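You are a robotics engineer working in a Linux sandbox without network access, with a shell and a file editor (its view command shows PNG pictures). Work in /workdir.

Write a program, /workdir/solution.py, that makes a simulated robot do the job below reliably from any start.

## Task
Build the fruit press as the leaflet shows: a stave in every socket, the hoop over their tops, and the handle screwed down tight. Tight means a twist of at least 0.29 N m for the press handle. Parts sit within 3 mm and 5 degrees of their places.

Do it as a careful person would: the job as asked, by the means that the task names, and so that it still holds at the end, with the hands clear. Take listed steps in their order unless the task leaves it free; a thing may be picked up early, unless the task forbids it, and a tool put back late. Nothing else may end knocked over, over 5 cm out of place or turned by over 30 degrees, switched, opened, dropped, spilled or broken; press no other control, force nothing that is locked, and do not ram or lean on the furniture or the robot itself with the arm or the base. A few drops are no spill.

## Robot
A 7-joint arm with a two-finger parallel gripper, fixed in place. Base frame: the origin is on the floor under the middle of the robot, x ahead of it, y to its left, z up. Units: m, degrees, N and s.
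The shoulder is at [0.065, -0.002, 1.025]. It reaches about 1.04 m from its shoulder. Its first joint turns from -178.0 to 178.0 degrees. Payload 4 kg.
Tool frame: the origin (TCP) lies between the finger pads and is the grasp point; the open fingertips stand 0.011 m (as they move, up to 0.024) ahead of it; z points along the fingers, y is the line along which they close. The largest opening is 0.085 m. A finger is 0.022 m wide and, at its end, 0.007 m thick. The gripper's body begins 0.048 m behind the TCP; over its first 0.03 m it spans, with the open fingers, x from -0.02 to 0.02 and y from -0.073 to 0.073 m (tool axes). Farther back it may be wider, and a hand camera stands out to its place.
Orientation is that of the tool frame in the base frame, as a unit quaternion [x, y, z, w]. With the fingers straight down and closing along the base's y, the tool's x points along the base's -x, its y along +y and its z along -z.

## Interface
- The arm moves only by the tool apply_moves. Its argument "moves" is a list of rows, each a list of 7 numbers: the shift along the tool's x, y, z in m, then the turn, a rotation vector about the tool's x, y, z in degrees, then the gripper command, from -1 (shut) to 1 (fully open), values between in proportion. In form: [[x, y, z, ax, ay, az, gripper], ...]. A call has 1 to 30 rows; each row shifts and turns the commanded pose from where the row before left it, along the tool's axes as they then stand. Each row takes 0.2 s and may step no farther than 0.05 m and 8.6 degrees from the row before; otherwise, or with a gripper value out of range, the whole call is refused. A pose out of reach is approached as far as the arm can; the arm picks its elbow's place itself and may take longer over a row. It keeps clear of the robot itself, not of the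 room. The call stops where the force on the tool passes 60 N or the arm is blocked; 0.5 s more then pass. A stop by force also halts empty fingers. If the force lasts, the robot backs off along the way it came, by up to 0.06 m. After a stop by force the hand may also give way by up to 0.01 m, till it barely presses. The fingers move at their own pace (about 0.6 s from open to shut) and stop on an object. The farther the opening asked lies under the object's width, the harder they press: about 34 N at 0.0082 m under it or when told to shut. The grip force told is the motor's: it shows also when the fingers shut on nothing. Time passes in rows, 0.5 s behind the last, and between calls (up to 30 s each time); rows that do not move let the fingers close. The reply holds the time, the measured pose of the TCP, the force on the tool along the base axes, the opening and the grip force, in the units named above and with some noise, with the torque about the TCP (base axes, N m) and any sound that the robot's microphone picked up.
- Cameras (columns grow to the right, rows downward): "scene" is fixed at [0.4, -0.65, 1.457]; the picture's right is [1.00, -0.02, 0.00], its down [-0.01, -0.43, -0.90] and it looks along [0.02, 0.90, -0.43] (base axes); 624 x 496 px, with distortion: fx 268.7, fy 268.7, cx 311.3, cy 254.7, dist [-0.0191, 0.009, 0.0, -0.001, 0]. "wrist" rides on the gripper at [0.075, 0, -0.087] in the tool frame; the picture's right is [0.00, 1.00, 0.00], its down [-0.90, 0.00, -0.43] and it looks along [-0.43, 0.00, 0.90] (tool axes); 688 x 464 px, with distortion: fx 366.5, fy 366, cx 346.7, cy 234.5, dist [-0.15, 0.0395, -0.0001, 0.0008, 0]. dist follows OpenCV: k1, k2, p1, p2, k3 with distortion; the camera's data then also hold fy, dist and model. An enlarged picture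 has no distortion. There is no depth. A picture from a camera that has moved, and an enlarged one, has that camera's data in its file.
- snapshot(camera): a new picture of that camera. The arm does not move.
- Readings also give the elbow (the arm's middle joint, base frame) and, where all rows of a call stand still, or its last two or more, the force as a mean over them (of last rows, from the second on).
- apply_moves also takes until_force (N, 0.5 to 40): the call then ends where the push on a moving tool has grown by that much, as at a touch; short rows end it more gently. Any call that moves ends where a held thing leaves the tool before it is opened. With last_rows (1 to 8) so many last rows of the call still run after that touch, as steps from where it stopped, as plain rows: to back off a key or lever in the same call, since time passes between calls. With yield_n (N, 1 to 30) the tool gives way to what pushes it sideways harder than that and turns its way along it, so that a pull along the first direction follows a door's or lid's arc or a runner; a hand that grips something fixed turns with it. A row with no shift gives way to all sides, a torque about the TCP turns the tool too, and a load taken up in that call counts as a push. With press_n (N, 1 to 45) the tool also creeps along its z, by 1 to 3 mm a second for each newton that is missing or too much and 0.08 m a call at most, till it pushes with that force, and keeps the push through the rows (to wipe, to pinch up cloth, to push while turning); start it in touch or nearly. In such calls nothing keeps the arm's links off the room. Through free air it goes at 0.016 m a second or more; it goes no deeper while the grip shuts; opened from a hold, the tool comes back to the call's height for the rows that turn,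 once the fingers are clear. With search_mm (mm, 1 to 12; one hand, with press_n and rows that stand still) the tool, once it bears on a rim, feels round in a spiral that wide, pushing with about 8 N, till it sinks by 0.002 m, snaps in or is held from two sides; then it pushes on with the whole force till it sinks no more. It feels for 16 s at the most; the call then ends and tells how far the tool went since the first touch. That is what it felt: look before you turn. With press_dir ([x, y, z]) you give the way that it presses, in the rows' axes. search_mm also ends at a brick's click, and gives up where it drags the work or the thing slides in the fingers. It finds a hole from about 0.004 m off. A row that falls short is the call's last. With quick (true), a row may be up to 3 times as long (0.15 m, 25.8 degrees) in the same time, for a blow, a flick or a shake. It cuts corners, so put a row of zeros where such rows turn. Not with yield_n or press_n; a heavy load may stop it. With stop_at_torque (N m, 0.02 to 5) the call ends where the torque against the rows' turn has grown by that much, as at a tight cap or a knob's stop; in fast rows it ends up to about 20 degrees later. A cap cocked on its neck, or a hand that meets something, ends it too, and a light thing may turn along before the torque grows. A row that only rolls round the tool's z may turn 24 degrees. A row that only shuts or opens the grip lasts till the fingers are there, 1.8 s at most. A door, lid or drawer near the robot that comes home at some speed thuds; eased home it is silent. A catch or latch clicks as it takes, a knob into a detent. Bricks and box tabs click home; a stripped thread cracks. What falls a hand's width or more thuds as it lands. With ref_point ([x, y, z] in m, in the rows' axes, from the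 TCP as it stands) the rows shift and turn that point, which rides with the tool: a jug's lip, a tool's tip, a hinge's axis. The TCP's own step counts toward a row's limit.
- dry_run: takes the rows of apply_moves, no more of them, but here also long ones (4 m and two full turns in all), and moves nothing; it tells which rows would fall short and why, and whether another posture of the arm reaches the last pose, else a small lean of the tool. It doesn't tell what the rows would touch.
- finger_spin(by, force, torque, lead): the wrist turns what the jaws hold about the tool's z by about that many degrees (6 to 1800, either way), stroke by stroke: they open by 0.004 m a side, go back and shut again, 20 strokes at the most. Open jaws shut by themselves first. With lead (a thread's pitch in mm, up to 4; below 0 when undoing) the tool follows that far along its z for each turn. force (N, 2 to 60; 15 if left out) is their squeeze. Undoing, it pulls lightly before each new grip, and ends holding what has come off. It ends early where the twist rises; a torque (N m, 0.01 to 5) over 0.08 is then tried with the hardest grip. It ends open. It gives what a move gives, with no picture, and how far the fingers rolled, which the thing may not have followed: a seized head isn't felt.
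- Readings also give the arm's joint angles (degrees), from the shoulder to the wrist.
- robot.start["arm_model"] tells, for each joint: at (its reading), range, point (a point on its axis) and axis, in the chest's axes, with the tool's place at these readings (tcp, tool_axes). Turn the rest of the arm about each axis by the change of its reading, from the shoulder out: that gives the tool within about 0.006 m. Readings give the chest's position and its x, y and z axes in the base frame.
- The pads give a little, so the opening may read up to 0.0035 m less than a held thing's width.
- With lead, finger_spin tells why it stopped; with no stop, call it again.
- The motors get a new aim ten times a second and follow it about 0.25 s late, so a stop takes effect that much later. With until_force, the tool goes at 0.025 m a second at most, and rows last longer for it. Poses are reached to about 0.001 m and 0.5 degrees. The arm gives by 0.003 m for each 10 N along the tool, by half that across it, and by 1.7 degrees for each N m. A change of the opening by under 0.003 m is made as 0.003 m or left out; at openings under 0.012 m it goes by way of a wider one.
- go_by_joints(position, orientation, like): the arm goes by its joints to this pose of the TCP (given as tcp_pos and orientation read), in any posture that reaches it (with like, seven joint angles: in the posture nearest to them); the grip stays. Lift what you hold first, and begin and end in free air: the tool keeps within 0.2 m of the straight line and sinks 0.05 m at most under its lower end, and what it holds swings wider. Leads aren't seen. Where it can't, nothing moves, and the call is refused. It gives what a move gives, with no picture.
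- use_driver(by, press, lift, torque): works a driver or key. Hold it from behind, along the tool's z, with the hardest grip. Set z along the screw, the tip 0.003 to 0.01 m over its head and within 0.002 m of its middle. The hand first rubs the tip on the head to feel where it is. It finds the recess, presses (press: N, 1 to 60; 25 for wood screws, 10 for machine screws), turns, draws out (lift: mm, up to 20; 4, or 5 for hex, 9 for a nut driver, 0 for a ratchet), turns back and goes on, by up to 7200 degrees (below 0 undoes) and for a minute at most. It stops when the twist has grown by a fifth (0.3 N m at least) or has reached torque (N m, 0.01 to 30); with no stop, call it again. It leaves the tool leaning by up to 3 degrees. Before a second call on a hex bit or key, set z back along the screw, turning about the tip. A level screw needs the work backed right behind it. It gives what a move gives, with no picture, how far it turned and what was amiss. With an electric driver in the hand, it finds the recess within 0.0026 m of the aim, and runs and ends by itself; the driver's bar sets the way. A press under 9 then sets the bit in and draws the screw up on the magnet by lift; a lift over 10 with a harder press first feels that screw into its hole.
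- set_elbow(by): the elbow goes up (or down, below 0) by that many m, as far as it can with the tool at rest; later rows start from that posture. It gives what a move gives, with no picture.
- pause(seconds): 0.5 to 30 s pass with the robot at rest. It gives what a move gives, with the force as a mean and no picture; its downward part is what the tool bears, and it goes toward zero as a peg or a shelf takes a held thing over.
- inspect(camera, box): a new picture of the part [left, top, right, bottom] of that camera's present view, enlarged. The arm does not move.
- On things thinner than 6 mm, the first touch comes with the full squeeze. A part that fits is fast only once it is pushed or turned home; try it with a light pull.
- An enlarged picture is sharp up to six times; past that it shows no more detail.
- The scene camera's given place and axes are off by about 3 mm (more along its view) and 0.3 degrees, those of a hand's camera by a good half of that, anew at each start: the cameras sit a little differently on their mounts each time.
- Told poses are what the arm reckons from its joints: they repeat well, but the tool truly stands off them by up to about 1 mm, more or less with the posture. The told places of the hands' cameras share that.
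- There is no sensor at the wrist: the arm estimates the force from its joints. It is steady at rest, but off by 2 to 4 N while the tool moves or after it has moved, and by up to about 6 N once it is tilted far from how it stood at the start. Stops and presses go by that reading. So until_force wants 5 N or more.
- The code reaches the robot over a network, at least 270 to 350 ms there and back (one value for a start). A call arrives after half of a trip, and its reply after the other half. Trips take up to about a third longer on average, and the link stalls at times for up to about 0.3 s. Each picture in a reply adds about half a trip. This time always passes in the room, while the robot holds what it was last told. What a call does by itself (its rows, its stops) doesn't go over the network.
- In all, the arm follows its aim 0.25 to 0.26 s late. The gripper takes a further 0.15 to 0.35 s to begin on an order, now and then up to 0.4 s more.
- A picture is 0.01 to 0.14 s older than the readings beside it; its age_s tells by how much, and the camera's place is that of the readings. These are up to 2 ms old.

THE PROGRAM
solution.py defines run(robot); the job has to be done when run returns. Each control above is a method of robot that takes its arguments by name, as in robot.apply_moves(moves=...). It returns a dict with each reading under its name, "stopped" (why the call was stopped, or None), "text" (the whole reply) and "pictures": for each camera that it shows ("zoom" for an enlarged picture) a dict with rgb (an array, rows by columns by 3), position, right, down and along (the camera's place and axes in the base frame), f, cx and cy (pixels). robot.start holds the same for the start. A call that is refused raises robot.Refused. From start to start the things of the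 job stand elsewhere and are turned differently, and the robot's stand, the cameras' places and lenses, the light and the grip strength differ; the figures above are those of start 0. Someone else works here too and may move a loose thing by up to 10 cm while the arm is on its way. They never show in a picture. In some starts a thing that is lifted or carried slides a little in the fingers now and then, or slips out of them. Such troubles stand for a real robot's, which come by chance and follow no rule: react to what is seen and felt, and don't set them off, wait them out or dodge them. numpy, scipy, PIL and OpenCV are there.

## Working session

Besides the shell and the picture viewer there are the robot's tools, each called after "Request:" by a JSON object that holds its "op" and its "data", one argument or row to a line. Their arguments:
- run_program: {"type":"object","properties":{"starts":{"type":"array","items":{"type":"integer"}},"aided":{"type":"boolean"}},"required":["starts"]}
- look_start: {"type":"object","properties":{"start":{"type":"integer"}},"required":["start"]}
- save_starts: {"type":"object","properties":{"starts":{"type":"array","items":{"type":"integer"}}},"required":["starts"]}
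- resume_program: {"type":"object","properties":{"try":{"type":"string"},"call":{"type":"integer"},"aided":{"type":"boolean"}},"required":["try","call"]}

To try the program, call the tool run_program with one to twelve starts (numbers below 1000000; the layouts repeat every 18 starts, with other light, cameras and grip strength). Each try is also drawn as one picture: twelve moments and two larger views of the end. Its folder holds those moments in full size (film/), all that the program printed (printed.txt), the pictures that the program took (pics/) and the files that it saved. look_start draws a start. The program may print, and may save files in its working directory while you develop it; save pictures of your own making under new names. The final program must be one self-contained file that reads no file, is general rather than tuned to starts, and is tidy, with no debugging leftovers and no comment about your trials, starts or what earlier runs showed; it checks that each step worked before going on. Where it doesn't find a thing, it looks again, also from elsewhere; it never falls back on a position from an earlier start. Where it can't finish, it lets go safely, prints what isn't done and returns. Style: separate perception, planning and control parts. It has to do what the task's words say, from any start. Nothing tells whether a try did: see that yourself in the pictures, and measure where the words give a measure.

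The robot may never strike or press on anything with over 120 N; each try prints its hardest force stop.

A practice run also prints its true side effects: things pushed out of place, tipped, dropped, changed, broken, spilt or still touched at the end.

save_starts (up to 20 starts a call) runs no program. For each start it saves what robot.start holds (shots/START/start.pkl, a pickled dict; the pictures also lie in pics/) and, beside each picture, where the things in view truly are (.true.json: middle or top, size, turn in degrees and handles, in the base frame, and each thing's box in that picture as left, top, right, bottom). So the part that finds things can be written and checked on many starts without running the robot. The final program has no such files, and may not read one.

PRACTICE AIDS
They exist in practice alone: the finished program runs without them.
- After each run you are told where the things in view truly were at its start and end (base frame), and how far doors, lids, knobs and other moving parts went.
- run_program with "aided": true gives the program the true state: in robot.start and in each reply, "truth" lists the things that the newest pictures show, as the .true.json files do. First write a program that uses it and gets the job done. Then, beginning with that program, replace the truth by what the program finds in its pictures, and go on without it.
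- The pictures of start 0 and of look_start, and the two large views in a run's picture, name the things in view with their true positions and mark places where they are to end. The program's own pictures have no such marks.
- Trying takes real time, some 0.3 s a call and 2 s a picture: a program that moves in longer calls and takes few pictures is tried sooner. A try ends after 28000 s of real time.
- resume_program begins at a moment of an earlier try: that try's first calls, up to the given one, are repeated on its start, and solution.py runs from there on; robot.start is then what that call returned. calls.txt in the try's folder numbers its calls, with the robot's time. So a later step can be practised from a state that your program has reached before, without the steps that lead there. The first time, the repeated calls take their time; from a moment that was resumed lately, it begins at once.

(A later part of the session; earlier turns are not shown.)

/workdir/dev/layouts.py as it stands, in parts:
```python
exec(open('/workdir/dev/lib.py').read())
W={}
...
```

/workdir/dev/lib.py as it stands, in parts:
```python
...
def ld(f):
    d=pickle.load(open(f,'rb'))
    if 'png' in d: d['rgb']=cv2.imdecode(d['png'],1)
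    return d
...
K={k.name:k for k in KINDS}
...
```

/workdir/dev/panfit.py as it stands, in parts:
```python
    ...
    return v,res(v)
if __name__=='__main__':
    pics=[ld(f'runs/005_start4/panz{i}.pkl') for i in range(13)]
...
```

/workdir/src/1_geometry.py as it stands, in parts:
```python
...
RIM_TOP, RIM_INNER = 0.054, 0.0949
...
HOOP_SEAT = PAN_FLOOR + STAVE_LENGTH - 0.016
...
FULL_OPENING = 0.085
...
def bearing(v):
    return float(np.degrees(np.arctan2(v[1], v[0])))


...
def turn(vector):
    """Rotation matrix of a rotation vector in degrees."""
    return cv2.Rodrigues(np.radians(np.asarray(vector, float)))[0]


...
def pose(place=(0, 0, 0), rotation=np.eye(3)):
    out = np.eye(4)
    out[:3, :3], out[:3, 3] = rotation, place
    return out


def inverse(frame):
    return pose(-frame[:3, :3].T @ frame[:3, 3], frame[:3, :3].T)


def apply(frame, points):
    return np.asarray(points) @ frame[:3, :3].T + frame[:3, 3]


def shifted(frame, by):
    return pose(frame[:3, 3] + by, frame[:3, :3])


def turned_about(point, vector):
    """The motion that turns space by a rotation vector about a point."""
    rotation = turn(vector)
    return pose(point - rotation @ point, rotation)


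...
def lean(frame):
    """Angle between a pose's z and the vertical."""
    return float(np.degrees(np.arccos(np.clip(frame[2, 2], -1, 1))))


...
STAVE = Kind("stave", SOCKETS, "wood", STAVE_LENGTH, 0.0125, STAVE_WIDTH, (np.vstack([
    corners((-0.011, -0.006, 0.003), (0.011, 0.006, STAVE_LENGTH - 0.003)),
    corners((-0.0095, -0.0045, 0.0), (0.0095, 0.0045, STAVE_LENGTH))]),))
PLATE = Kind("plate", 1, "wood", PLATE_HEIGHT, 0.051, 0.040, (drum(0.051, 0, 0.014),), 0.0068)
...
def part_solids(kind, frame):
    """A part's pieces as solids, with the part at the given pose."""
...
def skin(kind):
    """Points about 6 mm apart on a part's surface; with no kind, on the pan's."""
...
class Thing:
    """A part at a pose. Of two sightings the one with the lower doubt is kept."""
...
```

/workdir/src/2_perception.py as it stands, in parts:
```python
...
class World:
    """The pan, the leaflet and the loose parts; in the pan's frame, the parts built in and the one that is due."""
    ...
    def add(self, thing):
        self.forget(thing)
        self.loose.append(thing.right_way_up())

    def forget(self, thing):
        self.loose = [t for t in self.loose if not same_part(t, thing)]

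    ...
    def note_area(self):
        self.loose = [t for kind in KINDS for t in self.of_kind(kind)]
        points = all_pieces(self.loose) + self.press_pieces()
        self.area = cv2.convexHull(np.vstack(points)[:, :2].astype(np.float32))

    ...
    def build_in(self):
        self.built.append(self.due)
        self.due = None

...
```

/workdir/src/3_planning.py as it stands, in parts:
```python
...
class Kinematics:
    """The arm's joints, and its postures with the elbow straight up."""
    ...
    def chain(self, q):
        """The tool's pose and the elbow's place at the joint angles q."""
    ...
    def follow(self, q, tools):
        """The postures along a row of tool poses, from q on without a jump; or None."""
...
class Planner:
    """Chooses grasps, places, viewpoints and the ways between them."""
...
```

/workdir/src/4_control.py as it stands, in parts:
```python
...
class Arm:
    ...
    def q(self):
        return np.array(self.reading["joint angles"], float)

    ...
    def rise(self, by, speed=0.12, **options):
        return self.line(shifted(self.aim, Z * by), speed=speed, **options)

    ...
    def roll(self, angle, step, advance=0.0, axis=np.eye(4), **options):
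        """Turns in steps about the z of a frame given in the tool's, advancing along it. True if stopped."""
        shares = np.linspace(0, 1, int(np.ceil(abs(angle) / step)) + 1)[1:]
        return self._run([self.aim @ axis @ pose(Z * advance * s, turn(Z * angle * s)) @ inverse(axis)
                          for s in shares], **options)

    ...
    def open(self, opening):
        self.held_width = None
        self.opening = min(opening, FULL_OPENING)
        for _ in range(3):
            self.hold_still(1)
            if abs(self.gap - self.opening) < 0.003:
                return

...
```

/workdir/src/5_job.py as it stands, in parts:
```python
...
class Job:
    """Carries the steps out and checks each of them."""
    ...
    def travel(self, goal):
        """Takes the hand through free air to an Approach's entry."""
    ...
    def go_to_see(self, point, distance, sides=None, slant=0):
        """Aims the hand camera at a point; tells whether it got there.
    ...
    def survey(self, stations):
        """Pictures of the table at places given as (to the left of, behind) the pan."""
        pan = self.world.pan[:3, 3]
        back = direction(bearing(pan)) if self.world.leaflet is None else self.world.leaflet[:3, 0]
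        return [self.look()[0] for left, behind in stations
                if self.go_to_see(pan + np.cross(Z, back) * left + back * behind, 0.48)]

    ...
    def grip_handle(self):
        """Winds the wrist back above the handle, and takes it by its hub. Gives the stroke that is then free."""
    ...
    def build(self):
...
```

View /workdir/runs/028_start58/film.png

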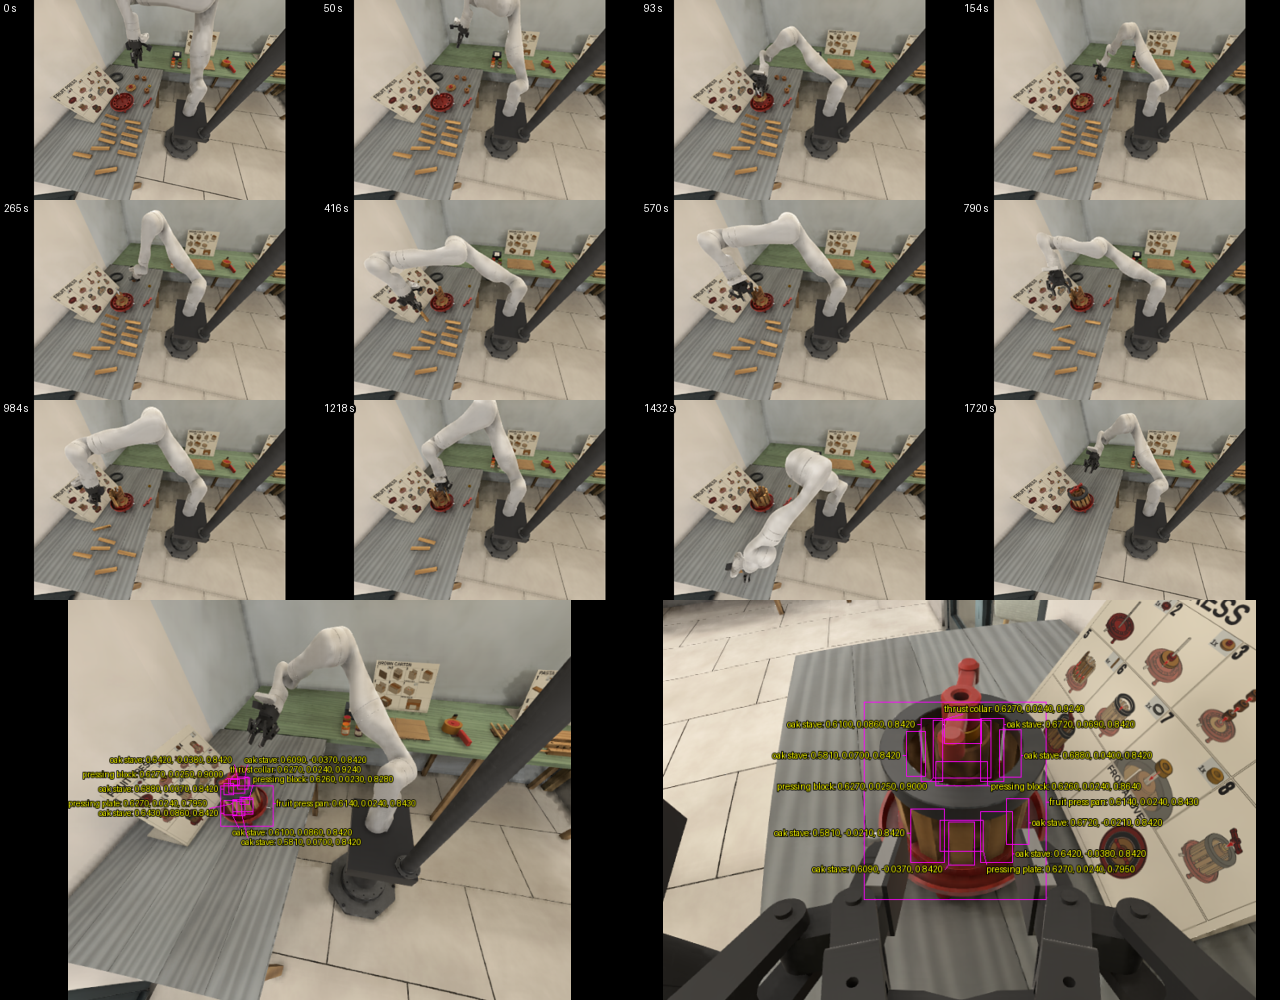

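```bash
cd /workdir; cat > dev/ends.py <<'EOF'
import sys,glob,cv2,numpy as np,re
run=sys.argv[1]
ims=[]
for d in sorted(glob.glob(f'/workdir/runs/{run}_start*')):
    f=sorted(glob.glob(d+'/pics/*_wrist.png'),key=lambda p:int(re.findall(r'(\d+)_wrist',p)[0]))[-1]
    im=cv2.imread(f)[20:360,190:510]; im=cv2.resize(im,None,fx=1.25,fy=1.25,interpolation=cv2.INTER_CUBIC)
    cv2.putText(im,d.split('/')[-1],(3,14),0,0.5,(0,255,255),1); ims.append(im)
while len(ims)%4: ims.append(0*ims[0])
cv2.imwrite('/workdir/pics/m.png',np.vstack([np.hstack(ims[i:i+4]) for i in range(0,len(ims),4)]))
EOF
python3 dev/ends.py 028; grep -v "apply_moves$\|snapshot$\|go_by_joints$\|inspect$" runs/028_start55/calls.txt | cut -c1-200 | head -20; cat dev/slips.py
```

```text
import glob,re,sys,numpy as np
for d in sorted(sum([glob.glob(f'/workdir/runs/{r}_*') for r in sys.argv[1:]],[])):
    try: tr={int(l.split()[0]):l for l in open(d+'/trace.txt')}
    except: continue
    take=None
    for l in open(d+'/log.txt'):
        m=re.match(r'\[(\d+) (\d+)s\] (.*)',l)
        if not m: continue
        n=int(m[1])
        if m[3].startswith('take'): take=m[3][5:36]
        if 'left the tool' in l:
            g=max(k for k in tr if k<n and "(1, [0.0, 0.0, 0.0, 0.0, 0.0, 0.0], -1.0)" in tr[k].replace('-0.0,','0.0,').replace('-0.0]','0.0]'))
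            pos=lambda k:np.array(eval(tr[k].split('-> ')[1].split(']')[0]+']'))
            print(d[-11:],n,'SLIP',take,'after',round(float(tr[n].split()[1])-float(tr[g].split()[1]),1),'s',((pos(n)-pos(g))*1000).round())
        if m[3].startswith('  hold'):
            v=[float(x) for x in re.findall(r'-?\d+\.?\d*',m[3])]
            if np.hypot(v[0],v[2])>3.2 or abs(v[4])>2.5 or v[6]<0.7: print(d[-11:],n,'slide',take,v[0],v[2],v[4],v[6])
```

View /workdir/pics/m.png

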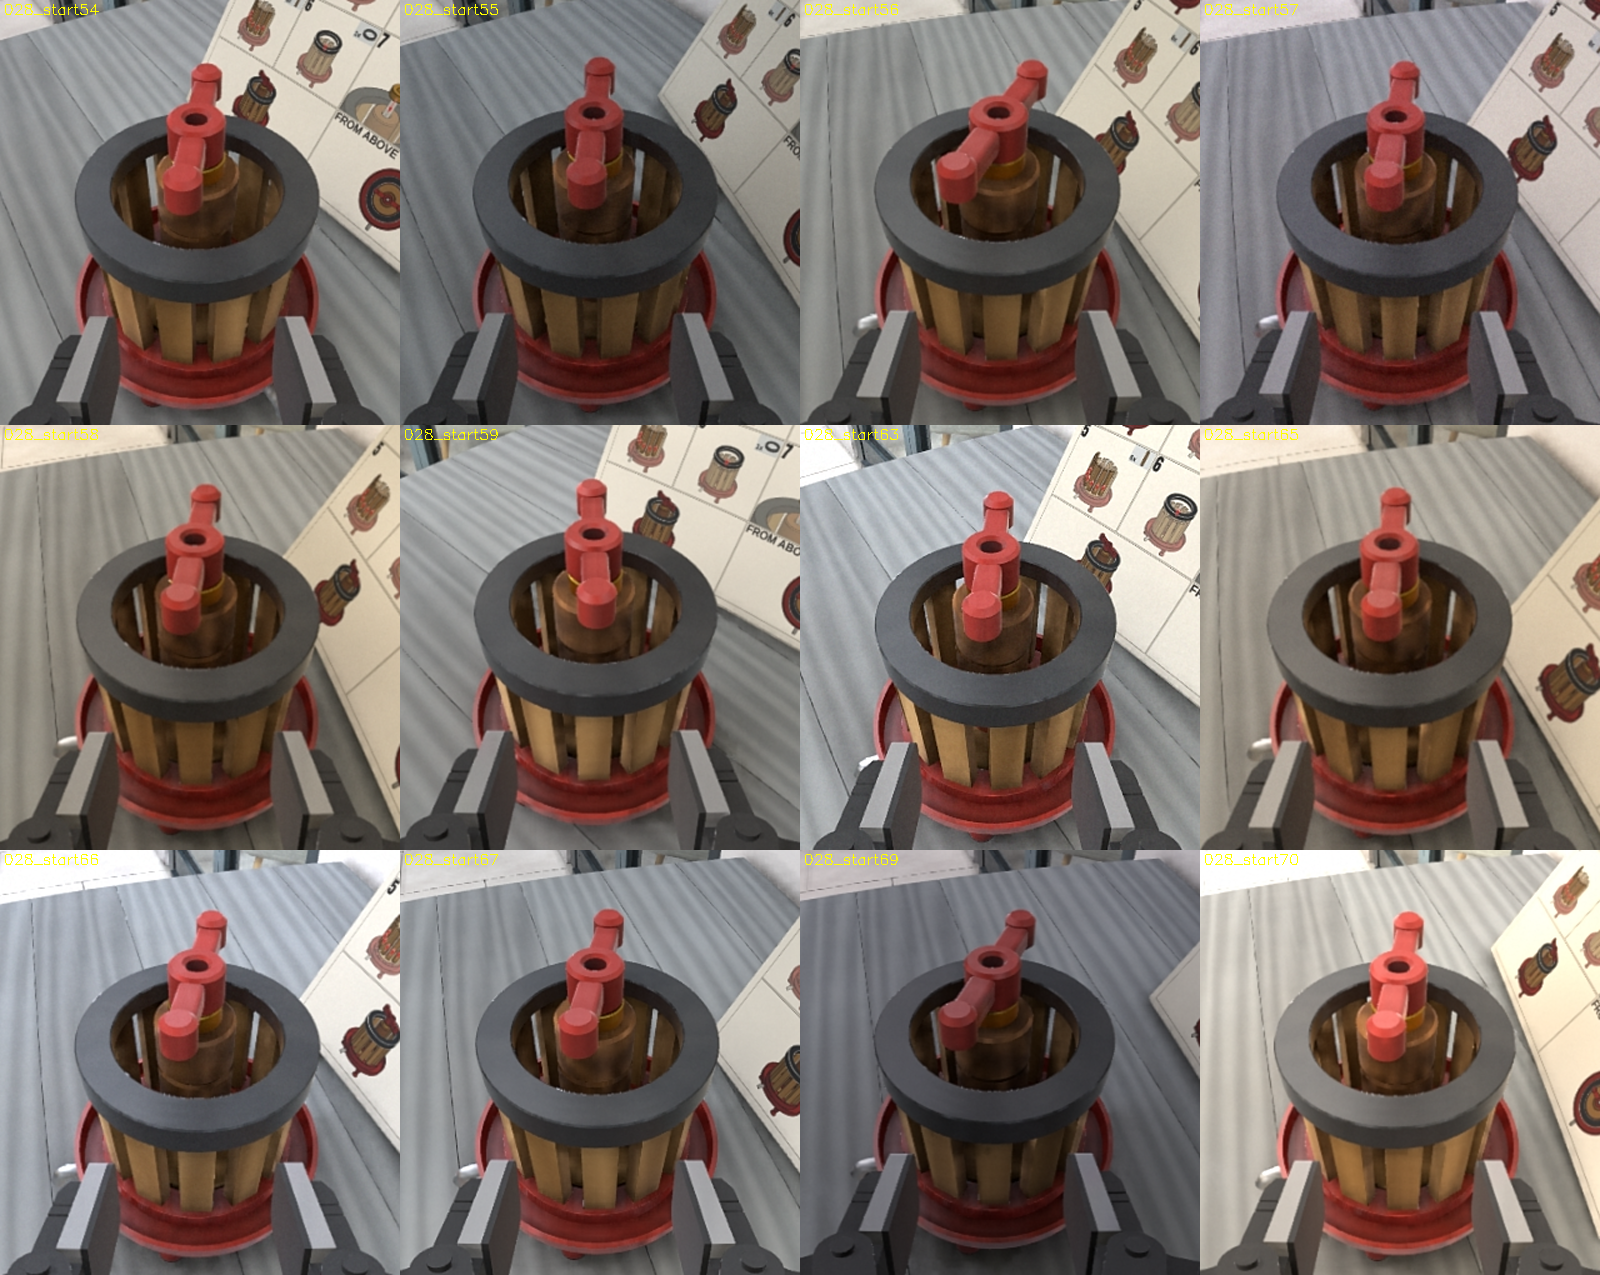

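```bash
cd /workdir; cat dev/lib.py; cat dev/hooks.py; cat dev/x1.py; python3 - <<'EOF'
import pickle
L=pickle.load(open('/workdir/dev/layouts.pkl','rb'))
print(type(L), list(L)[:3] if isinstance(L,dict) else len(L))
x=L[0]
print(type(x), {k:(type(v), getattr(v,'shape',None)) for k,v in x.items()} if isinstance(x,dict) else x)
EOF
ls shots | head -30
```

```text
import glob,pickle,json,sys,time
for _f in sorted(glob.glob('/workdir/src/[0-9]_*.py')): exec(compile(open(_f).read(),_f,'exec'))
np.set_printoptions(precision=2,suppress=True,linewidth=170)
def ld(f):
    d=pickle.load(open(f,'rb'))
    if 'png' in d: d['rgb']=cv2.imdecode(d['png'],1)
    return d
def draw(view,things=(),hidden=None,pan=None,im=None):
    im=view.picture['rgb'][...,::-1].copy() if im is None else im
    if hidden is not None: cv2.drawContours(im,cv2.findContours(hidden.astype(np.uint8),cv2.RETR_LIST,cv2.CHAIN_APPROX_NONE)[0],-1,(255,0,0),1)
    pts=[apply(t.frame,outline(view,t.kind,t.frame)[0]) for t in things]
    if pan is not None: pts.append(apply(pan,pan_edges()[0]))
    for P in pts:
        for u in view.project(P): cv2.circle(im,tuple(int(v) for v in np.round(u)),0,(0,255,0),-1)
    for t in things: cv2.putText(im,t.kind.name[:2],tuple(int(v) for v in view.project(t.middle)),0,0.4,(255,255,0),1)
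    return im
def sheet(ims,cols,name='m',s=1.0):
    H=max(i.shape[0] for i in ims); W=max(i.shape[1] for i in ims)
    ims=[np.pad(i,((0,H-i.shape[0]),(0,W-i.shape[1]),(0,0))) for i in ims]
    ims+= [0*ims[0]]*(-len(ims)%cols)
    im=np.vstack([np.hstack(ims[i:i+cols]) for i in range(0,len(ims),cols)])
    cv2.imwrite(f'/workdir/pics/{name}.png',cv2.resize(im,None,fx=s,fy=s,interpolation=cv2.INTER_AREA))
def truth(s):
    th={}
    for c in ['scene','wrist']:
        for t in json.load(open(f'/workdir/shots/{s}/pics/000_{c}.true.json'))['things']: th[(t['name'],tuple(t['centre']))]=t
    return list(th.values())
K={k.name:k for k in KINDS}
def vw(f):
    d=ld(f); s=d['state']
    return View(d,s['white'],s['mount'],told_camera(d)@s['carry'] if 'carry' in s else s['tool'],s['gap']),s
def dhold(a,b,gap):
    pads=Z*(fingertip(gap)-0.01); d=a@inverse(b); return np.r_[(apply(d,pads)-pads)*1000,turn_vector(d[:3,:3])]
def world_of(s,layout):
    T=lambda L:[Thing(K[n],f,d) for n,f,d in L]
    w=World(); w.pan=s['pan']; w.due=(T(s.get('due',[]))+[None])[0]; w.leaflet,w.area,w.loose,w.built=s['leaflet'],s['area'],T(s['loose']),T(s['built'])
    kin=Kinematics(ld(f'/workdir/shots/{layout}/start.pkl'))
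    return w,Planner(kin,w)
def plot(w,hands=(),extra=(),size=500):
    c=w.pan[:2,3]; k=size/1.3; im=np.full((size,size,3),255,np.uint8)
    px=lambda P:np.round(np.stack([size/2-(P[...,1]-c[1])*k,size*0.4-(P[...,0]-c[0])*k],-1)).astype(np.int32)
    def poly(P,col,fill=False):
        h=cv2.convexHull(px(P)); cv2.fillPoly(im,[h],col) if fill else cv2.polylines(im,[h],True,col,1)
    if w.area is not None: poly(w.area[:,0],(200,200,200))
    for P in w.press_pieces(): poly(P,(0,0,200))
    for t in w.loose:
        for P in t.pieces(): poly(P,(40,110,160),True)
    if w.leaflet is not None: poly(apply(w.leaflet,corners((0,-.21,0),(.17,.21,0))),(0,160,0))
    for tool,gap in hands:
        for sd in hand_solids(gap): poly(apply(tool,sd.vertices()),(80,80,80))
    for t in extra:
        for P in t.pieces(): poly(P,(255,0,0),True)
    cv2.circle(im,tuple(int(v) for v in px(np.array([0.06,0]))),12,(0,0,0),1)
    return im
def last(run,s,first=False):
    fs=sorted(glob.glob(f'/workdir/runs/{run}_start{s}/state_setback*.pkl'),key=lambda f:int(f.split('setback')[1][:-4]))
    st=ld(fs[0 if first else -1]); w,pl=world_of(st,s%18); held=[Thing(K[n],f) for n,f,_ in st['held']]
    return st,w,pl,(held+[None])[0]
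def log(*a): print(*a)
def P(f): return f"{(f[:3,3]*1000).round(1)} yaw {bearing(f[:3,0]):.1f} lean {lean(f):.1f}"
import pickle, time, os
np.set_printoptions(precision=2, suppress=True, linewidth=200)
_S = dict(n=0, t=0.0, t0=time.time(), f=None)
def log(*a):
    if _S['f'] is None: _S['f'] = open('log.txt', 'a')
    print(f"[{_S['n']} {_S['t']:.0f}s]", *a, file=_S['f'], flush=True)
def P(f):
    return f"{(f[:3,3]*1000).round(1)} yaw {bearing(f[:3,0]):.1f} lean {lean(f):.1f}"
def show(name, view, things=(), hidden=None, pan=None):
    im = view.picture['rgb'][..., ::-1].copy()
    if hidden is not None: cv2.drawContours(im, cv2.findContours(hidden.astype(np.uint8), cv2.RETR_LIST, cv2.CHAIN_APPROX_NONE)[0], -1, (255, 0, 0), 1)
    pts = [(apply(t.frame, outline(view, t.kind, t.frame)[0]), (0, 255, 0)) for t in things]
    if pan is not None: pts.append((apply(pan, pan_edges()[0]), (255, 255, 0)))
    for Q, c in pts:
        for u in view.project(Q): cv2.circle(im, tuple(int(v) for v in np.round(u)), 0, c, -1)
    os.makedirs('d', exist_ok=True)
    cv2.imwrite(f"{_S['n']:04d}_{name}.jpg", im, [1, 92])
def _state(job):
    w = job.world
    if w.pan is None: return None
    T = lambda L: [(t.kind.name, t.frame, t.doubt) for t in L]
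    return dict(pan=w.pan, leaflet=w.leaflet, area=w.area, loose=T(w.loose), built=T(w.built), held=T([job.held] if job.held else []), due=T([w.due] if w.due else []),
                carry=rigid(np.median(job.eyes.tool_from_camera, 0)) if job.eyes.tool_from_camera else np.eye(4), aim=job.arm.aim, mount=job.eyes.mount, white=job.eyes.white, opening=job.arm.opening, held_width=job.arm.held_width, tool=job.arm.tool, gap=job.arm.gap, q=job.arm.q,
                reading={k: v for k, v in job.arm.reading.items() if k != 'pictures'})
def _restore(job, s):
    K = {k.name: k for k in KINDS}; T = lambda L: [Thing(K[n], f, d) for n, f, d in L]
    w = job.world = World(); w.pan = s['pan']; w.leaflet, w.area, w.loose, w.built = s['leaflet'], s['area'], T(s['loose']), T(s['built'])
    w.due = (T(s.get('due', [])) + [None])[0]; job.planner = Planner(job.kin, w); job.held = (T(s['held']) + [None])[0]
    job.eyes.mount, job.eyes.white, job.arm.opening, job.arm.held_width = s['mount'], s['white'], s['opening'], s['held_width']
    job.arm.reading = s['reading']; job.arm.aim = s.get('aim', s['tool']); job.eyes.tool_from_camera = [s['carry']] * 9 if 'carry' in s else []
def mark(job, name):
    log('MARK', name); pickle.dump(_state(job), open(f'state_{name}.pkl', 'wb'))
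class Spy:
    def __init__(s, robot): s._r = robot; s.start = robot.start; s.Refused = robot.Refused; s.job = None; s.f = open('trace.txt', 'w'); s.truth = None
    def __getattr__(s, name):
        def call(**kw):
            r = getattr(s._r, name)(**kw); _S['n'] += 1; _S['t'] = r.get('time_s', _S['t'])
            k = {a: (b if a != 'moves' else (len(b), (np.sum(b, 0)[:6] * [1e3, 1e3, 1e3, 1, 1, 1]).round(1).tolist(), round(b[-1][6], 2))) for a, b in kw.items() if a not in ('position', 'orientation', 'like')}
            print(_S['n'], _S['t'], name, k, '->', *[r.get(x) for x in ('tcp_pos', 'force', 'moment', 'finger_gap', 'grasp_force', 'joint angles') if x in r], file=s.f, flush=True)
            known = ('time_s', 'tcp_pos', 'orientation', 'force', 'mean force', 'moment', 'finger_gap', 'grasp_force', 'joint angles', 'elbow', 'joints allow', 'chest', 'pictures')
            extra = [l for l in r['text'].split('\n') if not l.startswith(known)]
            if extra and name not in ('snapshot', 'inspect'): log('   !', name, ' | '.join(extra).replace("the force on the tool changed by as much as was asked; the commanded pose now lies on the row's line, as far along as the tool got", 'touch')[:300])
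            if r.get('pictures'): s.truth = r.get('truth')
            for pic in r.get('pictures', {}).values():
                d = {a: b for a, b in pic.items() if a != 'rgb'}; d['png'] = cv2.imencode('.png', pic['rgb'])[1]; d['state'] = _state(s.job); d['truth'] = r.get('truth')
                pickle.dump(d, open(f"{_S['n']:04d}.pkl", 'wb'))
            return r
        return call
def begin(robot, state=None, layout=None):
    spy = Spy(robot)
    if state: spy.start = pickle.load(open(f'/workdir/shots/{layout}/start.pkl', 'rb'))
    job = spy.job = Job(spy)
    if state: _restore(job, pickle.load(open(state, 'rb')))
    return job
def side(job, name, pts):
    v = View(job.robot.start['pictures']['scene'])
    show(name, View(job.robot.inspect(camera='scene', box=v.box_around(pts))['pictures']['zoom']))
def SPOIL(): return np.zeros(3)
def run(robot):
    job=begin(robot); log('wall',time.strftime('%H:%M:%S'))
    try: job.build()
    except Exception as e:
        import traceback; log('GAVE UP',traceback.format_exc()); job.withdraw(); print('GAVE UP',repr(e),job.undone())
    log('END wall',time.strftime('%H:%M:%S'),'cpu',time.process_time())
    print('built',len(job.world.built))
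<class 'dict'> [1, 10, 11]
<class 'dict'> {'pan': (<class 'numpy.ndarray'>, (4, 4)), 'leaflet': (<class 'numpy.ndarray'>, (4, 4)), 'area': (<class 'numpy.ndarray'>, (25, 1, 2)), 'loose': (<class 'list'>, None), 'built': (<class 'list'>, None), 'held': (<class 'list'>, None), 'due': (<class 'list'>, None), 'carry': (<class 'numpy.ndarray'>, (4, 4)), 'aim': (<class 'numpy.ndarray'>, (4, 4)), 'mount': (<class 'numpy.ndarray'>, (6,)), 'white': (<class 'numpy.ndarray'>, (3,)), 'opening': (<class 'float'>, None), 'held_width': (<class 'NoneType'>, None), 'tool': (<class 'numpy.ndarray'>, (4, 4)), 'gap': (<class 'float'>, None), 'q': (<class 'numpy.ndarray'>, (7,)), 'reading': (<class 'dict'>, None)}
0
1
10
11
12
13
14
15
16
17
2
3
4
5
6
7
8
9
```

```bash
cd /workdir; cat > dev/syn.py <<'EOF'
import os; os.environ['OMP_NUM_THREADS']='1'; os.environ['OPENBLAS_NUM_THREADS']='1'
exec(open('/workdir/dev/lib.py').read())
LAY=pickle.load(open('/workdir/dev/layouts.pkl','rb'))
START={k:ld(f'/workdir/shots/{k}/start.pkl') for k in LAY}
EV=[]
def log(*a):
    if a[0]=='SETBACK': EV.append(f'{len(JOB.world.built)}:'+str(a[1])[-90:])
    if a[0]=='drag': EV.append('drag '+a[1])
    if VERB: print(*a)
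def show(*a,**k): pass
def mark(*a): pass
def SPOIL(): return np.zeros(3)
_S=dict(n=0); VERB=False
def tframe(s): return pose(s['pan'][:3,3],turn(Z*45*round(bearing(s['leaflet'][:3,0])/45)))
def make(seed):
    r=np.random.default_rng(seed)
    while True:
        a,b,c,d,e=r.integers(0,18,5); A,B,C,D,E=[LAY[i] for i in (a,b,c,d,e)]
        kin=Kinematics(START[b]); sh=kin.shoulder
        rel=apply(inverse(tframe(B)),sh)+np.r_[r.uniform(-.02,.02,2),0]
        R=turn(Z*45*r.choice([-1,0,0,1,1])); T=pose(sh-R@rel,R)
        to=lambda s,f:T@inverse(tframe(s))@f
        loose=[Thing(K[n],to(A,f)) for n,f,_ in A['loose'] if n=='stave']+[Thing(K[n],to(C,f)) for n,f,_ in C['loose'] if n!='stave']
        w=World(); w.pan=to(D,D['pan']); w.leaflet=to(C,C['leaflet']); w.loose=loose
        if len(loose)!=19: continue
        far=lambda t:np.linalg.norm((t.middle-sh)[:2])
        lim=dict(stave=.88,block=.84,plate=.84,hoop=1.0,collar=.84,handle=.7)
        if any(far(t)>lim[t.kind.name] or abs(bearing(t.middle-sh))>100 for t in loose) or far(Thing(PLATE,w.pan))>0.66: continue
        cl=[apply(t.frame,skin(t.kind)) for t in loose]
        if any(np.linalg.norm(loose[i].middle-loose[j].middle)<.16 and min(s.distance(cl[i]).min() for s in part_solids(loose[j].kind,loose[j].frame))<0.012 for i in range(12) for j in range(12,19)): continue
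        if any(apply(inverse(w.leaflet),c_)[:,0].max()>-0.0 and abs(apply(inverse(w.leaflet),c_)[:,1]).min()<.21 for c_ in cl[:12]): continue
        w.note_area(); return w,b,(a,b,c,d)
class Rob:
    class Refused(Exception): pass
class FArm(Arm):
    def __init__(s,start,kin): s.kin=kin; s._q=np.array(start['joint angles'],float); s.aim=kin.chain(s._q)[0]; s.opening=FULL_OPENING; s.held_width=None; s.spin=0
    tool=property(lambda s:s.aim); q=property(lambda s:s._q); gap=property(lambda s:s.held_width or s.opening); force=0
    def _run(s,targets,**o):
        lo,hi=s.kin.low,s.kin.high; s.kin.low,s.kin.high=lo-6,hi+6
        tr=s.kin.follow(s._q,[s.aim]+targets[::3]+targets[-1:]); s.kin.low,s.kin.high=lo,hi
        if tr is None: EV.append(f'{len(JOB.world.built)}:REACH {s._q.round()} {((targets[-1]-s.aim)[:3,3]*1000).round()}')
        else: s._q=tr[-1]
        s.aim=targets[-1]; return False
    def by_joints(s,tool,q):
        if abs(q[0])>96: raise Rob.Refused()
        s.aim,s._q=tool,q; return False
    def grip(s,w): s.opening=0; s.held_width=w; return True
class FEyes:
    def wide(s): return None
def fit_hold(view,held,enough=0): return held.frame,1.0
class FJob(Job):
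    def __init__(s,w,b):
        s.robot=Rob(); s.kin=Kinematics(START[b]); s.arm=FArm(START[b],s.kin); s.eyes=FEyes(); s.world=w; s.planner=Planner(s.kin,w); s.held=None; s.tight=False
    def look(s): return None,[]
    def study_pan(s):
        w=s.world; sg=1 if s.arm.q[6]>0 else -1; loose,leaf=w.loose,w.leaflet; w.loose,w.leaflet=[],None; n=0; rooms=[]
        for sides,distance,slant in (((125,105,45),0.42,0),((90,70),0.33,35),((0,),0.38,10),((-90,-70),0.33,35),((-90,-70,-45),0.33,0)):
            n+=any(s.go_to_see(apply(w.pan,Z*RIM_TOP),distance,[sg*side],slant) for side in sides)
        w.loose,w.leaflet=loose,leaf
        if n<5: EV.append(f'panviews {n}')
    def take_stock(s,place=None):
        if not s.world.built and place is None:
            n=len(s.survey(((0.38,0.03),(0.38,-0.16),(0.0,-0.2),(-0.36,-0.16),(-0.36,0.06))))
            if n<5: EV.append(f'survey {n}')
    def go_to_part(s,plan,thing):
        s.arm.open(plan.opening); s.travel(plan); s.world.forget(thing); return thing,plan.way
    def drag(s,plan,thing):
        log('drag',thing.kind.name); _,way=s.go_to_part(plan,thing); s.world.add(Thing(thing.kind,shifted(thing.frame,0.9*(way[-1]-way[0])[:3,3]*[1,1,0])))
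    def check_hold(s,*a): return True
    def pan_in(s,view,guess,reach=0): return guess,100
    def put_down(s,plan):
        if plan is not None and lean(plan.tool@s.held.frame)>20 or s.held.kind is not STAVE: EV.append('move '+s.held.kind.name)
        Job.put_down(s,plan)
    def confirm(s): s.world.build_in()
    def sight_handle(s): return 0
    def screw_handle(s):
        for _ in range(2):
            st=max(s.grip_handle(),60); s.arm.roll(st+(0 if _==0 else 30),12); s.arm.open(.044); s.arm.rise(.028)
            s.world.built[-1].frame=turned_about(np.zeros(3),-Z*st)@s.world.built[-1].frame
        s.tight=True
    def inspect_press(s):
        if not s.go_to_see(apply(s.world.pan,Z*HOOP_SEAT),0.3,None,45): EV.append('no final view')
def trial(seed):
    global JOB
    w,b,mix=make(seed); JOB=FJob(w,b); EV.clear(); t0=time.time(); res='ok'
    try: JOB.build()
    except Exception as e:
        import traceback; res='FAIL '+(str(e) if isinstance(e,Setback) else traceback.format_exc())
    d=(w.pan[:3,3]-JOB.kin.shoulder)
    print(seed,[int(m) for m in mix],f'pan {np.hypot(*d[:2]):.2f} {bearing(d):.0f} table {bearing(w.leaflet[:3,0]):.0f}',res,list(dict.fromkeys(EV)),f'{time.time()-t0:.0f}s',flush=True)
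if __name__=='__main__' and len(sys.argv)>2:
    for seed in range(int(sys.argv[1]),int(sys.argv[2])): trial(seed)
EOF
timeout 500 python3 dev/syn.py 0 2
```

```text
0 [15, 11, 9, 4] pan 0.63 -38 table -36 ok ['move stave', '19:REACH [-38.  49.   0.  40.  -0.  90. -90.] [0. 0. 0.]', '19:REACH [-38.  49.   0.  40.  -0.  91. -90.] [0. 0. 0.]'] 47s
1 [8, 9, 13, 17] pan 0.53 -52 table -39 ok ['move stave', '19:REACH [-52.  33.   0.  72.   0.  76. -90.] [0. 0. 0.]', '19:REACH [-52.  33.   0.  71.  -0.  76. -90.] [0. 0. 0.]'] 39s
```

```bash
cd /workdir; python3 - <<'EOF'
import pickle
s=pickle.load(open('/workdir/shots/0/start.pkl','rb')); print(s['arm_model']['range'])
EOF
grep stroke runs/026_start4[02]/log.txt | cut -c1-220; grep -n "stop_at_torque" runs/026_start40/trace.txt | tail -4 | cut -c1-330
```

```text
[[-175.0, 175.0], [-126.0, 126.0], [-175.0, 175.0], [2.0, 145.0], [-175.0, 175.0], [-117.0, 117.0], [-175.0, 175.0]]
runs/026_start40/log.txt:[562 1220s]   stroke 180 False [  0.   0. 196.] yaw 92.6 lean 0.0 [-4.   0.6  0.5] [ 1.07 -0.62 -0.26] [ -10.2   41.2  -25.3   65.    16.3   77.2 -100.8]
runs/026_start40/log.txt:[569 1235s]   stroke 180 False [  0.   0. 195.] yaw -87.4 lean 0.0 [-4.2  1.  -1.5] [ 1.17 -0.82 -0.06] [ -12.8   42.3  -31.    65.2   20.3   77.7 -103.3]
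runs/026_start40/log.txt:[576 1250s]   stroke 180 False [  0.   0. 194.] yaw 92.6 lean 0.0 [-3.8  0.7 -0.1] [ 0.97 -0.32  0.34] [ -13.3   42.8  -32.3   64.9   21.3   78.  -103.9]
runs/026_start40/log.txt:[583 1266s]   stroke 180 False [  0.   0. 193.] yaw -87.3 lean 0.0 [-2.5  1.5 -1.4] [ 0.97 -0.22  0.14] [ -13.9   43.1  -34.    65.1   22.7   78.2 -104.7]
runs/026_start40/log.txt:[590 1282s]   stroke 180 False [  0.   0. 192.] yaw 92.6 lean 0.0 [-2.8  0.8 -0.5] [ 0.97 -0.22  0.84] [ -14.2   43.2  -34.1   65.4   22.5   77.8 -104.5]
runs/026_start40/log.txt:[597 1297s]   stroke 180 False [  0.   0. 191.] yaw -87.4 lean 0.0 [-2.2  2.5 -1.4] [ 0.97 -0.52  0.64] [ -15.2   44.   -37.    65.2   24.9   78.5 -106. ]
runs/026_start40/log.txt:[604 1312s]   stroke 180 False [  0.   0. 190.] yaw 92.6 lean 0.0 [-3.2  0.8 -0.1] [ 0.97 -0.52  0.74] [ -15.8   44.2  -38.    65.5   25.5   78.2 -106.6]
runs/026_start40/log.txt:[613 1331s]   stroke 59 True [  0.   0. 190.] yaw 34.1 lean 0.0 [-0.6  2.5 -1.3] [0. 0. 0.] [-24.1  53.1 -64.6  65.1  46.   86.6   2.8]
runs/026_start42/log.txt:[582 1224s]   stroke 180 False [  0.   0. 196.] yaw -75.3 lean 0.0 [-0.3 -1.1  4.3] [ 0.19  1.97 -0.75] [  7.5  46.  -13.9  53.1  10.3  81.9 -95.9]
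runs/026_start42/log.txt:[589 1239s]   stroke 179 False [  0.   0. 195.] yaw 104.7 lean 0.0 [-2.1 -2.4  1. ] [ 0.39  2.07 -0.05] [  6.5  46.2 -16.2  53.4  12.   81.7 -96.5]
runs/026_start42/log.txt:[596 1254s]   stroke 180 False [  0.   0. 194.] yaw -75.3 lean 0.0 [-2.4 -2.4  4.1] [ 0.39  1.47 -0.45] [  4.5  47.  -21.3  53.   15.7  82.3 -98.7]
runs/026_start42/log.txt:[603 1269s]   stroke 179 False [  0.   0. 193.] yaw 104.7 lean 0.0 [-0.3 -1.5  3.1] [ 0.39  1.87 -0.35] [  4.7  46.9 -20.8  53.4  15.4  82.  -98.6]
runs/026_start42/log.txt:[610 1284s]   stroke 180 False [  0.   0. 192.] yaw -75.3 lean 0.0 [-0.7 -0.2  0.9] [0.39 2.27 0.05] [  4.4  47.  -21.5  53.6  15.9  81.8 -98.6]
runs/026_start42/log.txt:[617 1299s]   stroke 180 False [  0.   0. 191.] yaw 104.7 lean 0.0 [-0.2 -2.4  3.7] [ 0.49  2.17 -0.15] [  3.8  47.2 -22.8  53.7  16.8  81.8 -99.6]
runs/026_start42/log.txt:[624 1314s]   stroke 179 False [  0.   0. 190.] yaw -75.2 lean 0.0 [-0.5 -1.5  1.1] [0.19 2.37 0.15] [  3.6  47.4 -23.5  53.7  17.5  81.8 -99.7]
runs/026_start42/log.txt:[633 1330s]   stroke 25 True [  0.   0. 190.] yaw -101.1 lean 0.0 [-0.9  2.1  0.3] [0. 0. 0.] [ -5.6  53.9 -52.4  53.2  39.7  87.5  43.7]
604:604 1311.8 apply_moves {'moves': (15, [0.0, 0.0, 1.0, 0.0, 0.0, 180.0], -1.0), 'stop_at_torque': 0.25} -> [0.6264, 0.0237, 0.9587] [-3.2, 0.8, -0.1] [-0.06, 0.01, 0.21] 0.0304 28.4 [-15.8, 44.2, -38.0, 65.5, 25.5, 78.2, -106.6]
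611:611 1324.3 apply_moves {'moves': (16, [0.0, 0.0, 1.0, 0.0, 0.0, 180.1], -1.0), 'stop_at_torque': 0.25} -> [0.6265, 0.0233, 0.9588] [0.2, 2.0, -1.1] [-0.02, -0.09, 0.08] 0.0304 28.6 [-25.4, 56.4, -71.9, 64.9, 51.9, 90.0, 36.3]
612:612 1329.6 apply_moves {'moves': (25, [0.0, 0.0, 0.0, 0.0, 0.0, 50.0], -1.0), 'stop_at_torque': 0.6} -> [0.6264, 0.0233, 0.9587] [-0.7, 2.7, -1.4] [-0.17, -0.2, -0.02] 0.0307 29.0 [-24.2, 53.4, -65.0, 65.0, 46.4, 86.9, 3.6]
613:613 1330.8 apply_moves {'moves': (22, [0.0, 0.0, 0.0, 0.0, 0.0, 44.0], -1.0), 'stop_at_torque': 0.6} -> [0.6265, 0.0233, 0.9586] [-0.6, 2.5, -1.3] [-0.09, -0.06, -0.35] 0.0307 28.6 [-24.1, 53.1, -64.6, 65.1, 46.0, 86.6, 2.8]
```

```bash
cd /workdir; sed -i 's/targets\[::3\]/targets[::2]/' dev/syn.py; (python3 dev/syn.py 2 42 > /tmp/syn_a.txt 2>&1 & python3 dev/syn.py 42 82 > /tmp/syn_b.txt 2>&1; wait); cat /tmp/syn_a.txt /tmp/syn_b.txt | cut -c1-260
```

```text
Still running in the background as job /tmp/bash_jobs.1000/1f45aa3155bb (pid 10633).
```

```bash
cat /tmp/syn_a.txt /tmp/syn_b.txt | sed "s/'move stave'/ms/" | cut -c1-260
```

```text
2 [15, 4, 1, 5] pan 0.58 47 table 32 FAIL no clear way was found [ms, '15:no clear way was found'] 36s
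3 [14, 1, 3, 4] pan 0.57 36 table 50 ok [ms] 32s
4 [13, 16, 15, 9] pan 0.61 46 table 43 ok [] 34s
5 [3, 11, 13, 4] pan 0.60 7 table 6 ok [ms] 35s
6 [8, 9, 9, 6] pan 0.56 -10 table 9 ok [ms] 38s
7 [5, 15, 16, 0] pan 0.54 50 table 35 FAIL no clear way was found [ms, '15:no clear way was found'] 42s
8 [12, 5, 4, 17] pan 0.59 -21 table -4 ok [ms] 40s
9 [16, 16, 16, 15] pan 0.61 47 table 35 FAIL no clear way was found ['14:no clear way was found'] 37s
10 [13, 17, 4, 3] pan 0.58 40 table 41 ok [] 36s
11 [2, 2, 14, 8] pan 0.55 48 table 47 FAIL no clear way was found ['15:no clear way was found'] 32s
12 [11, 4, 17, 17] pan 0.58 -42 table -41 FAIL no clear way was found ['8:REACH [  1.  76.   0.  46.  42. 109.  39.] [26. 26. 57.]', '8:REACH [  1.  76.   0.  46.  42. 109.  39.] [0. 0. 0.]', '8:no clear way was found'] 25s
13 [16, 15, 14, 15] pan 0.56 51 table 47 ok [ms] 41s
14 [2, 14, 11, 6] pan 0.56 27 table 49 ok [ms] 34s
15 [16, 12, 12, 14] pan 0.66 -1 table 8 FAIL no pose within reach is clear ['6:no pose within reach is clear'] 21s
16 [7, 17, 5, 11] pan 0.57 -49 table -41 ok ['drag stave', ms] 36s
17 [13, 15, 1, 2] pan 0.56 6 table -13 ok [] 33s
18 [16, 7, 3, 12] pan 0.61 -6 table 5 ok ['drag stave'] 39s
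19 [10, 7, 6, 16] pan 0.61 -4 table 4 ok [] 39s
20 [16, 5, 4, 8] pan 0.60 -64 table -49 ok [ms] 39s
21 [5, 14, 6, 10] pan 0.59 28 table 49 ok ['drag stave'] 37s
22 [13, 6, 11, 3] pan 0.60 -31 table -41 ok [] 35s
23 [11, 15, 7, 3] pan 0.55 5 table 2 ok [ms] 46s
24 [10, 10, 10, 15] pan 0.51 -42 table -43 ok [ms] 40s
25 [9, 2, 15, 0] pan 0.54 3 table -2 ok [] 56s
26 [8, 9, 16, 11] pan 0.55 -52 table -55 ok [] 46s
27 [3, 14, 13, 0] pan 0.58 -63 table -39 ok [ms] 44s
28 [11, 15, 3, 15] pan 0.57 51 table 50 ok ['8:REACH [ 79.  68.   0.  61.  24. 107.  21.] [-9. 33. 60.]', '8:REACH [ 79.  68.   0.  61.  24. 107.  21.] [0. 0. 0.]', ms] 49s
29 [16, 0, 10, 9] pan 0.65 -11 table 2 ok [ms] 36s
30 [1, 4, 13, 7] pan 0.56 -44 table -39 ok [] 32s
31 [9, 16, 8, 1] pan 0.60 46 table 42 ok [] 43s
32 [15, 2, 15, 10] pan 0.54 1 table -2 ok ['drag stave'] 51s
33 [15, 7, 6, 10] pan 0.60 40 table 49 ok ['drag stave'] 43s
34 [1, 0, 2, 15] pan 0.63 -13 table 5 ok [] 30s
35 [9, 0, 6, 8] pan 0.63 30 table 49 ok [ms] 40s
36 [6, 3, 7, 7] pan 0.59 45 table 47 ok [ms] 35s
37 [2, 12, 11, 11] pan 0.63 -45 table -41 ok [] 31s
38 [2, 0, 9, 15] pan 0.64 -13 table 9 ok [] 32s
39 [17, 9, 4, 9] pan 0.56 -53 table -49 ok [ms] 40s
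40 [1, 16, 12, 8] pan 0.59 1 table 8 ok [] 30s
41 [11, 17, 14, 13] pan 0.55 -51 table -43 ok [ms, 'drag stave'] 45s
42 [1, 13, 11, 7] pan 0.61 46 table 49 FAIL no clear way was found ['14:no clear way was found'] 31s
43 [9, 11, 7, 0] pan 0.60 -37 table -43 ok [] 51s
44 [12, 2, 14, 4] pan 0.51 3 table 2 ok [] 38s
45 [16, 10, 13, 9] pan 0.51 49 table 51 ok ['11:REACH [ 62.  69.   0.  54. -27. 106. -28.] [28. 16. 63.]', '11:REACH [ 62.  69.   0.  54. -27. 106. -28.] [0. 0. 0.]', 'drag stave'] 36s
46 [9, 16, 3, 1] pan 0.59 0 table 5 ok [] 45s
47 [1, 13, 9, 13] pan 0.63 -2 table 9 ok [] 31s
48 [2, 6, 8, 10] pan 0.60 13 table -3 ok [] 38s
49 [10, 0, 8, 13] pan 0.64 33 table 42 ok [] 36s
50 [14, 14, 12, 15] pan 0.55 -16 table 8 ok [ms] 33s
51 [15, 3, 7, 14] pan 0.59 46 table 47 FAIL no clear way was found ['drag stave', '15:no clear way was found'] 38s
52 [4, 17, 16, 7] pan 0.58 -51 table -55 ok [] 36s
53 [13, 0, 12, 12] pan 0.62 -12 table 8 ok [ms] 37s
54 [5, 4, 5, 9] pan 0.57 -41 table -41 ok [ms] 47s
55 [17, 14, 13, 15] pan 0.58 -16 table 6 ok [ms] 38s
56 [6, 13, 7, 0] pan 0.61 45 table 47 ok ['12:REACH [ 76.  68.   0.  54.  24. 107.  25.] [-8. 32. 63.]', '12:REACH [ 76.  68.   0.  54.  24. 107.  25.] [0. 0. 0.]'] 36s
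57 [11, 2, 8, 7] pan 0.54 47 table 42 ok [ms] 47s
58 [17, 2, 5, 5] pan 0.53 -45 table -41 ok [ms] 42s
59 [14, 10, 13, 14] pan 0.53 -40 table -39 ok [] 35s
60 [17, 9, 4, 17] pan 0.55 38 table 41 ok [ms] 41s
61 [14, 17, 12, 17] pan 0.58 40 table 53 FAIL no clear way was found ['15:no clear way was found'] 28s
62 [10, 16, 3, 9] pan 0.58 48 table 50 ok [] 39s
63 [8, 10, 16, 17] pan 0.53 -40 table -55 ok [] 50s
64 [9, 16, 15, 9] pan 0.60 -44 table -47 ok [] 41s
65 [3, 0, 10, 9] pan 0.65 -14 table 2 FAIL no pose within reach is clear ['6:no pose within reach is clear'] 26s
66 [16, 16, 4, 12] pan 0.59 -43 table -49 ok [ms] 39s
67 [12, 7, 15, 5] pan 0.61 -6 table -2 ok [] 35s
68 [12, 12, 2, 2] pan 0.63 1 table 5 ok [] 31s
69 [0, 10, 12, 9] pan 0.52 49 table 53 FAIL no clear way was found ['15:no clear way was found'] 29s
70 [11, 6, 5, 13] pan 0.59 13 table 4 ok [ms] 33s
71 [17, 4, 8, 9] pan 0.56 49 table 42 FAIL no clear way was found ['14:no clear way was found'] 33s
72 [17, 15, 10, 0] pan 0.57 4 table 2 ok [ms] 43s
73 [14, 8, 14, 5] pan 0.61 -29 table 2 ok [ms] 38s
74 [3, 16, 6, 9] pan 0.59 47 table 49 ok [ms] 38s
75 [11, 3, 3, 2] pan 0.58 44 table 50 ok [ms] 43s
76 [10, 14, 8, 17] pan 0.56 30 table 42 ok [ms] 36s
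77 [1, 14, 11, 9] pan 0.57 -16 table 4 ok [ms] 35s
78 [7, 10, 6, 6] pan 0.52 3 table 4 ok ['drag stave'] 41s
79 [1, 16, 15, 1] pan 0.61 48 table 43 FAIL no clear way was found ['7:REACH [ 83.  72.   0.  57.  35. 107.  30.] [-18.  31.  57.]', '7:REACH [ 83.  72.   0.  57.  35. 107.  30.] [0. 0. 0.]', '7:no clear way was found', '14:no clear way was found'] 30s
80 [16, 13, 0, 0] pan 0.61 -45 table -39 ok ['drag stave'] 41s
81 [1, 7, 0, 3] pan 0.59 40 table 51 FAIL no clear way was found ['14:REACH [ 53.  81.   0.  32. -50. 109. -51.] [36.  0. 57.]', '14:REACH [ 53.  81.   0.  32. -50. 109. -51.] [0. 0. 0.]', '14:no clear way was found'] 27s
```

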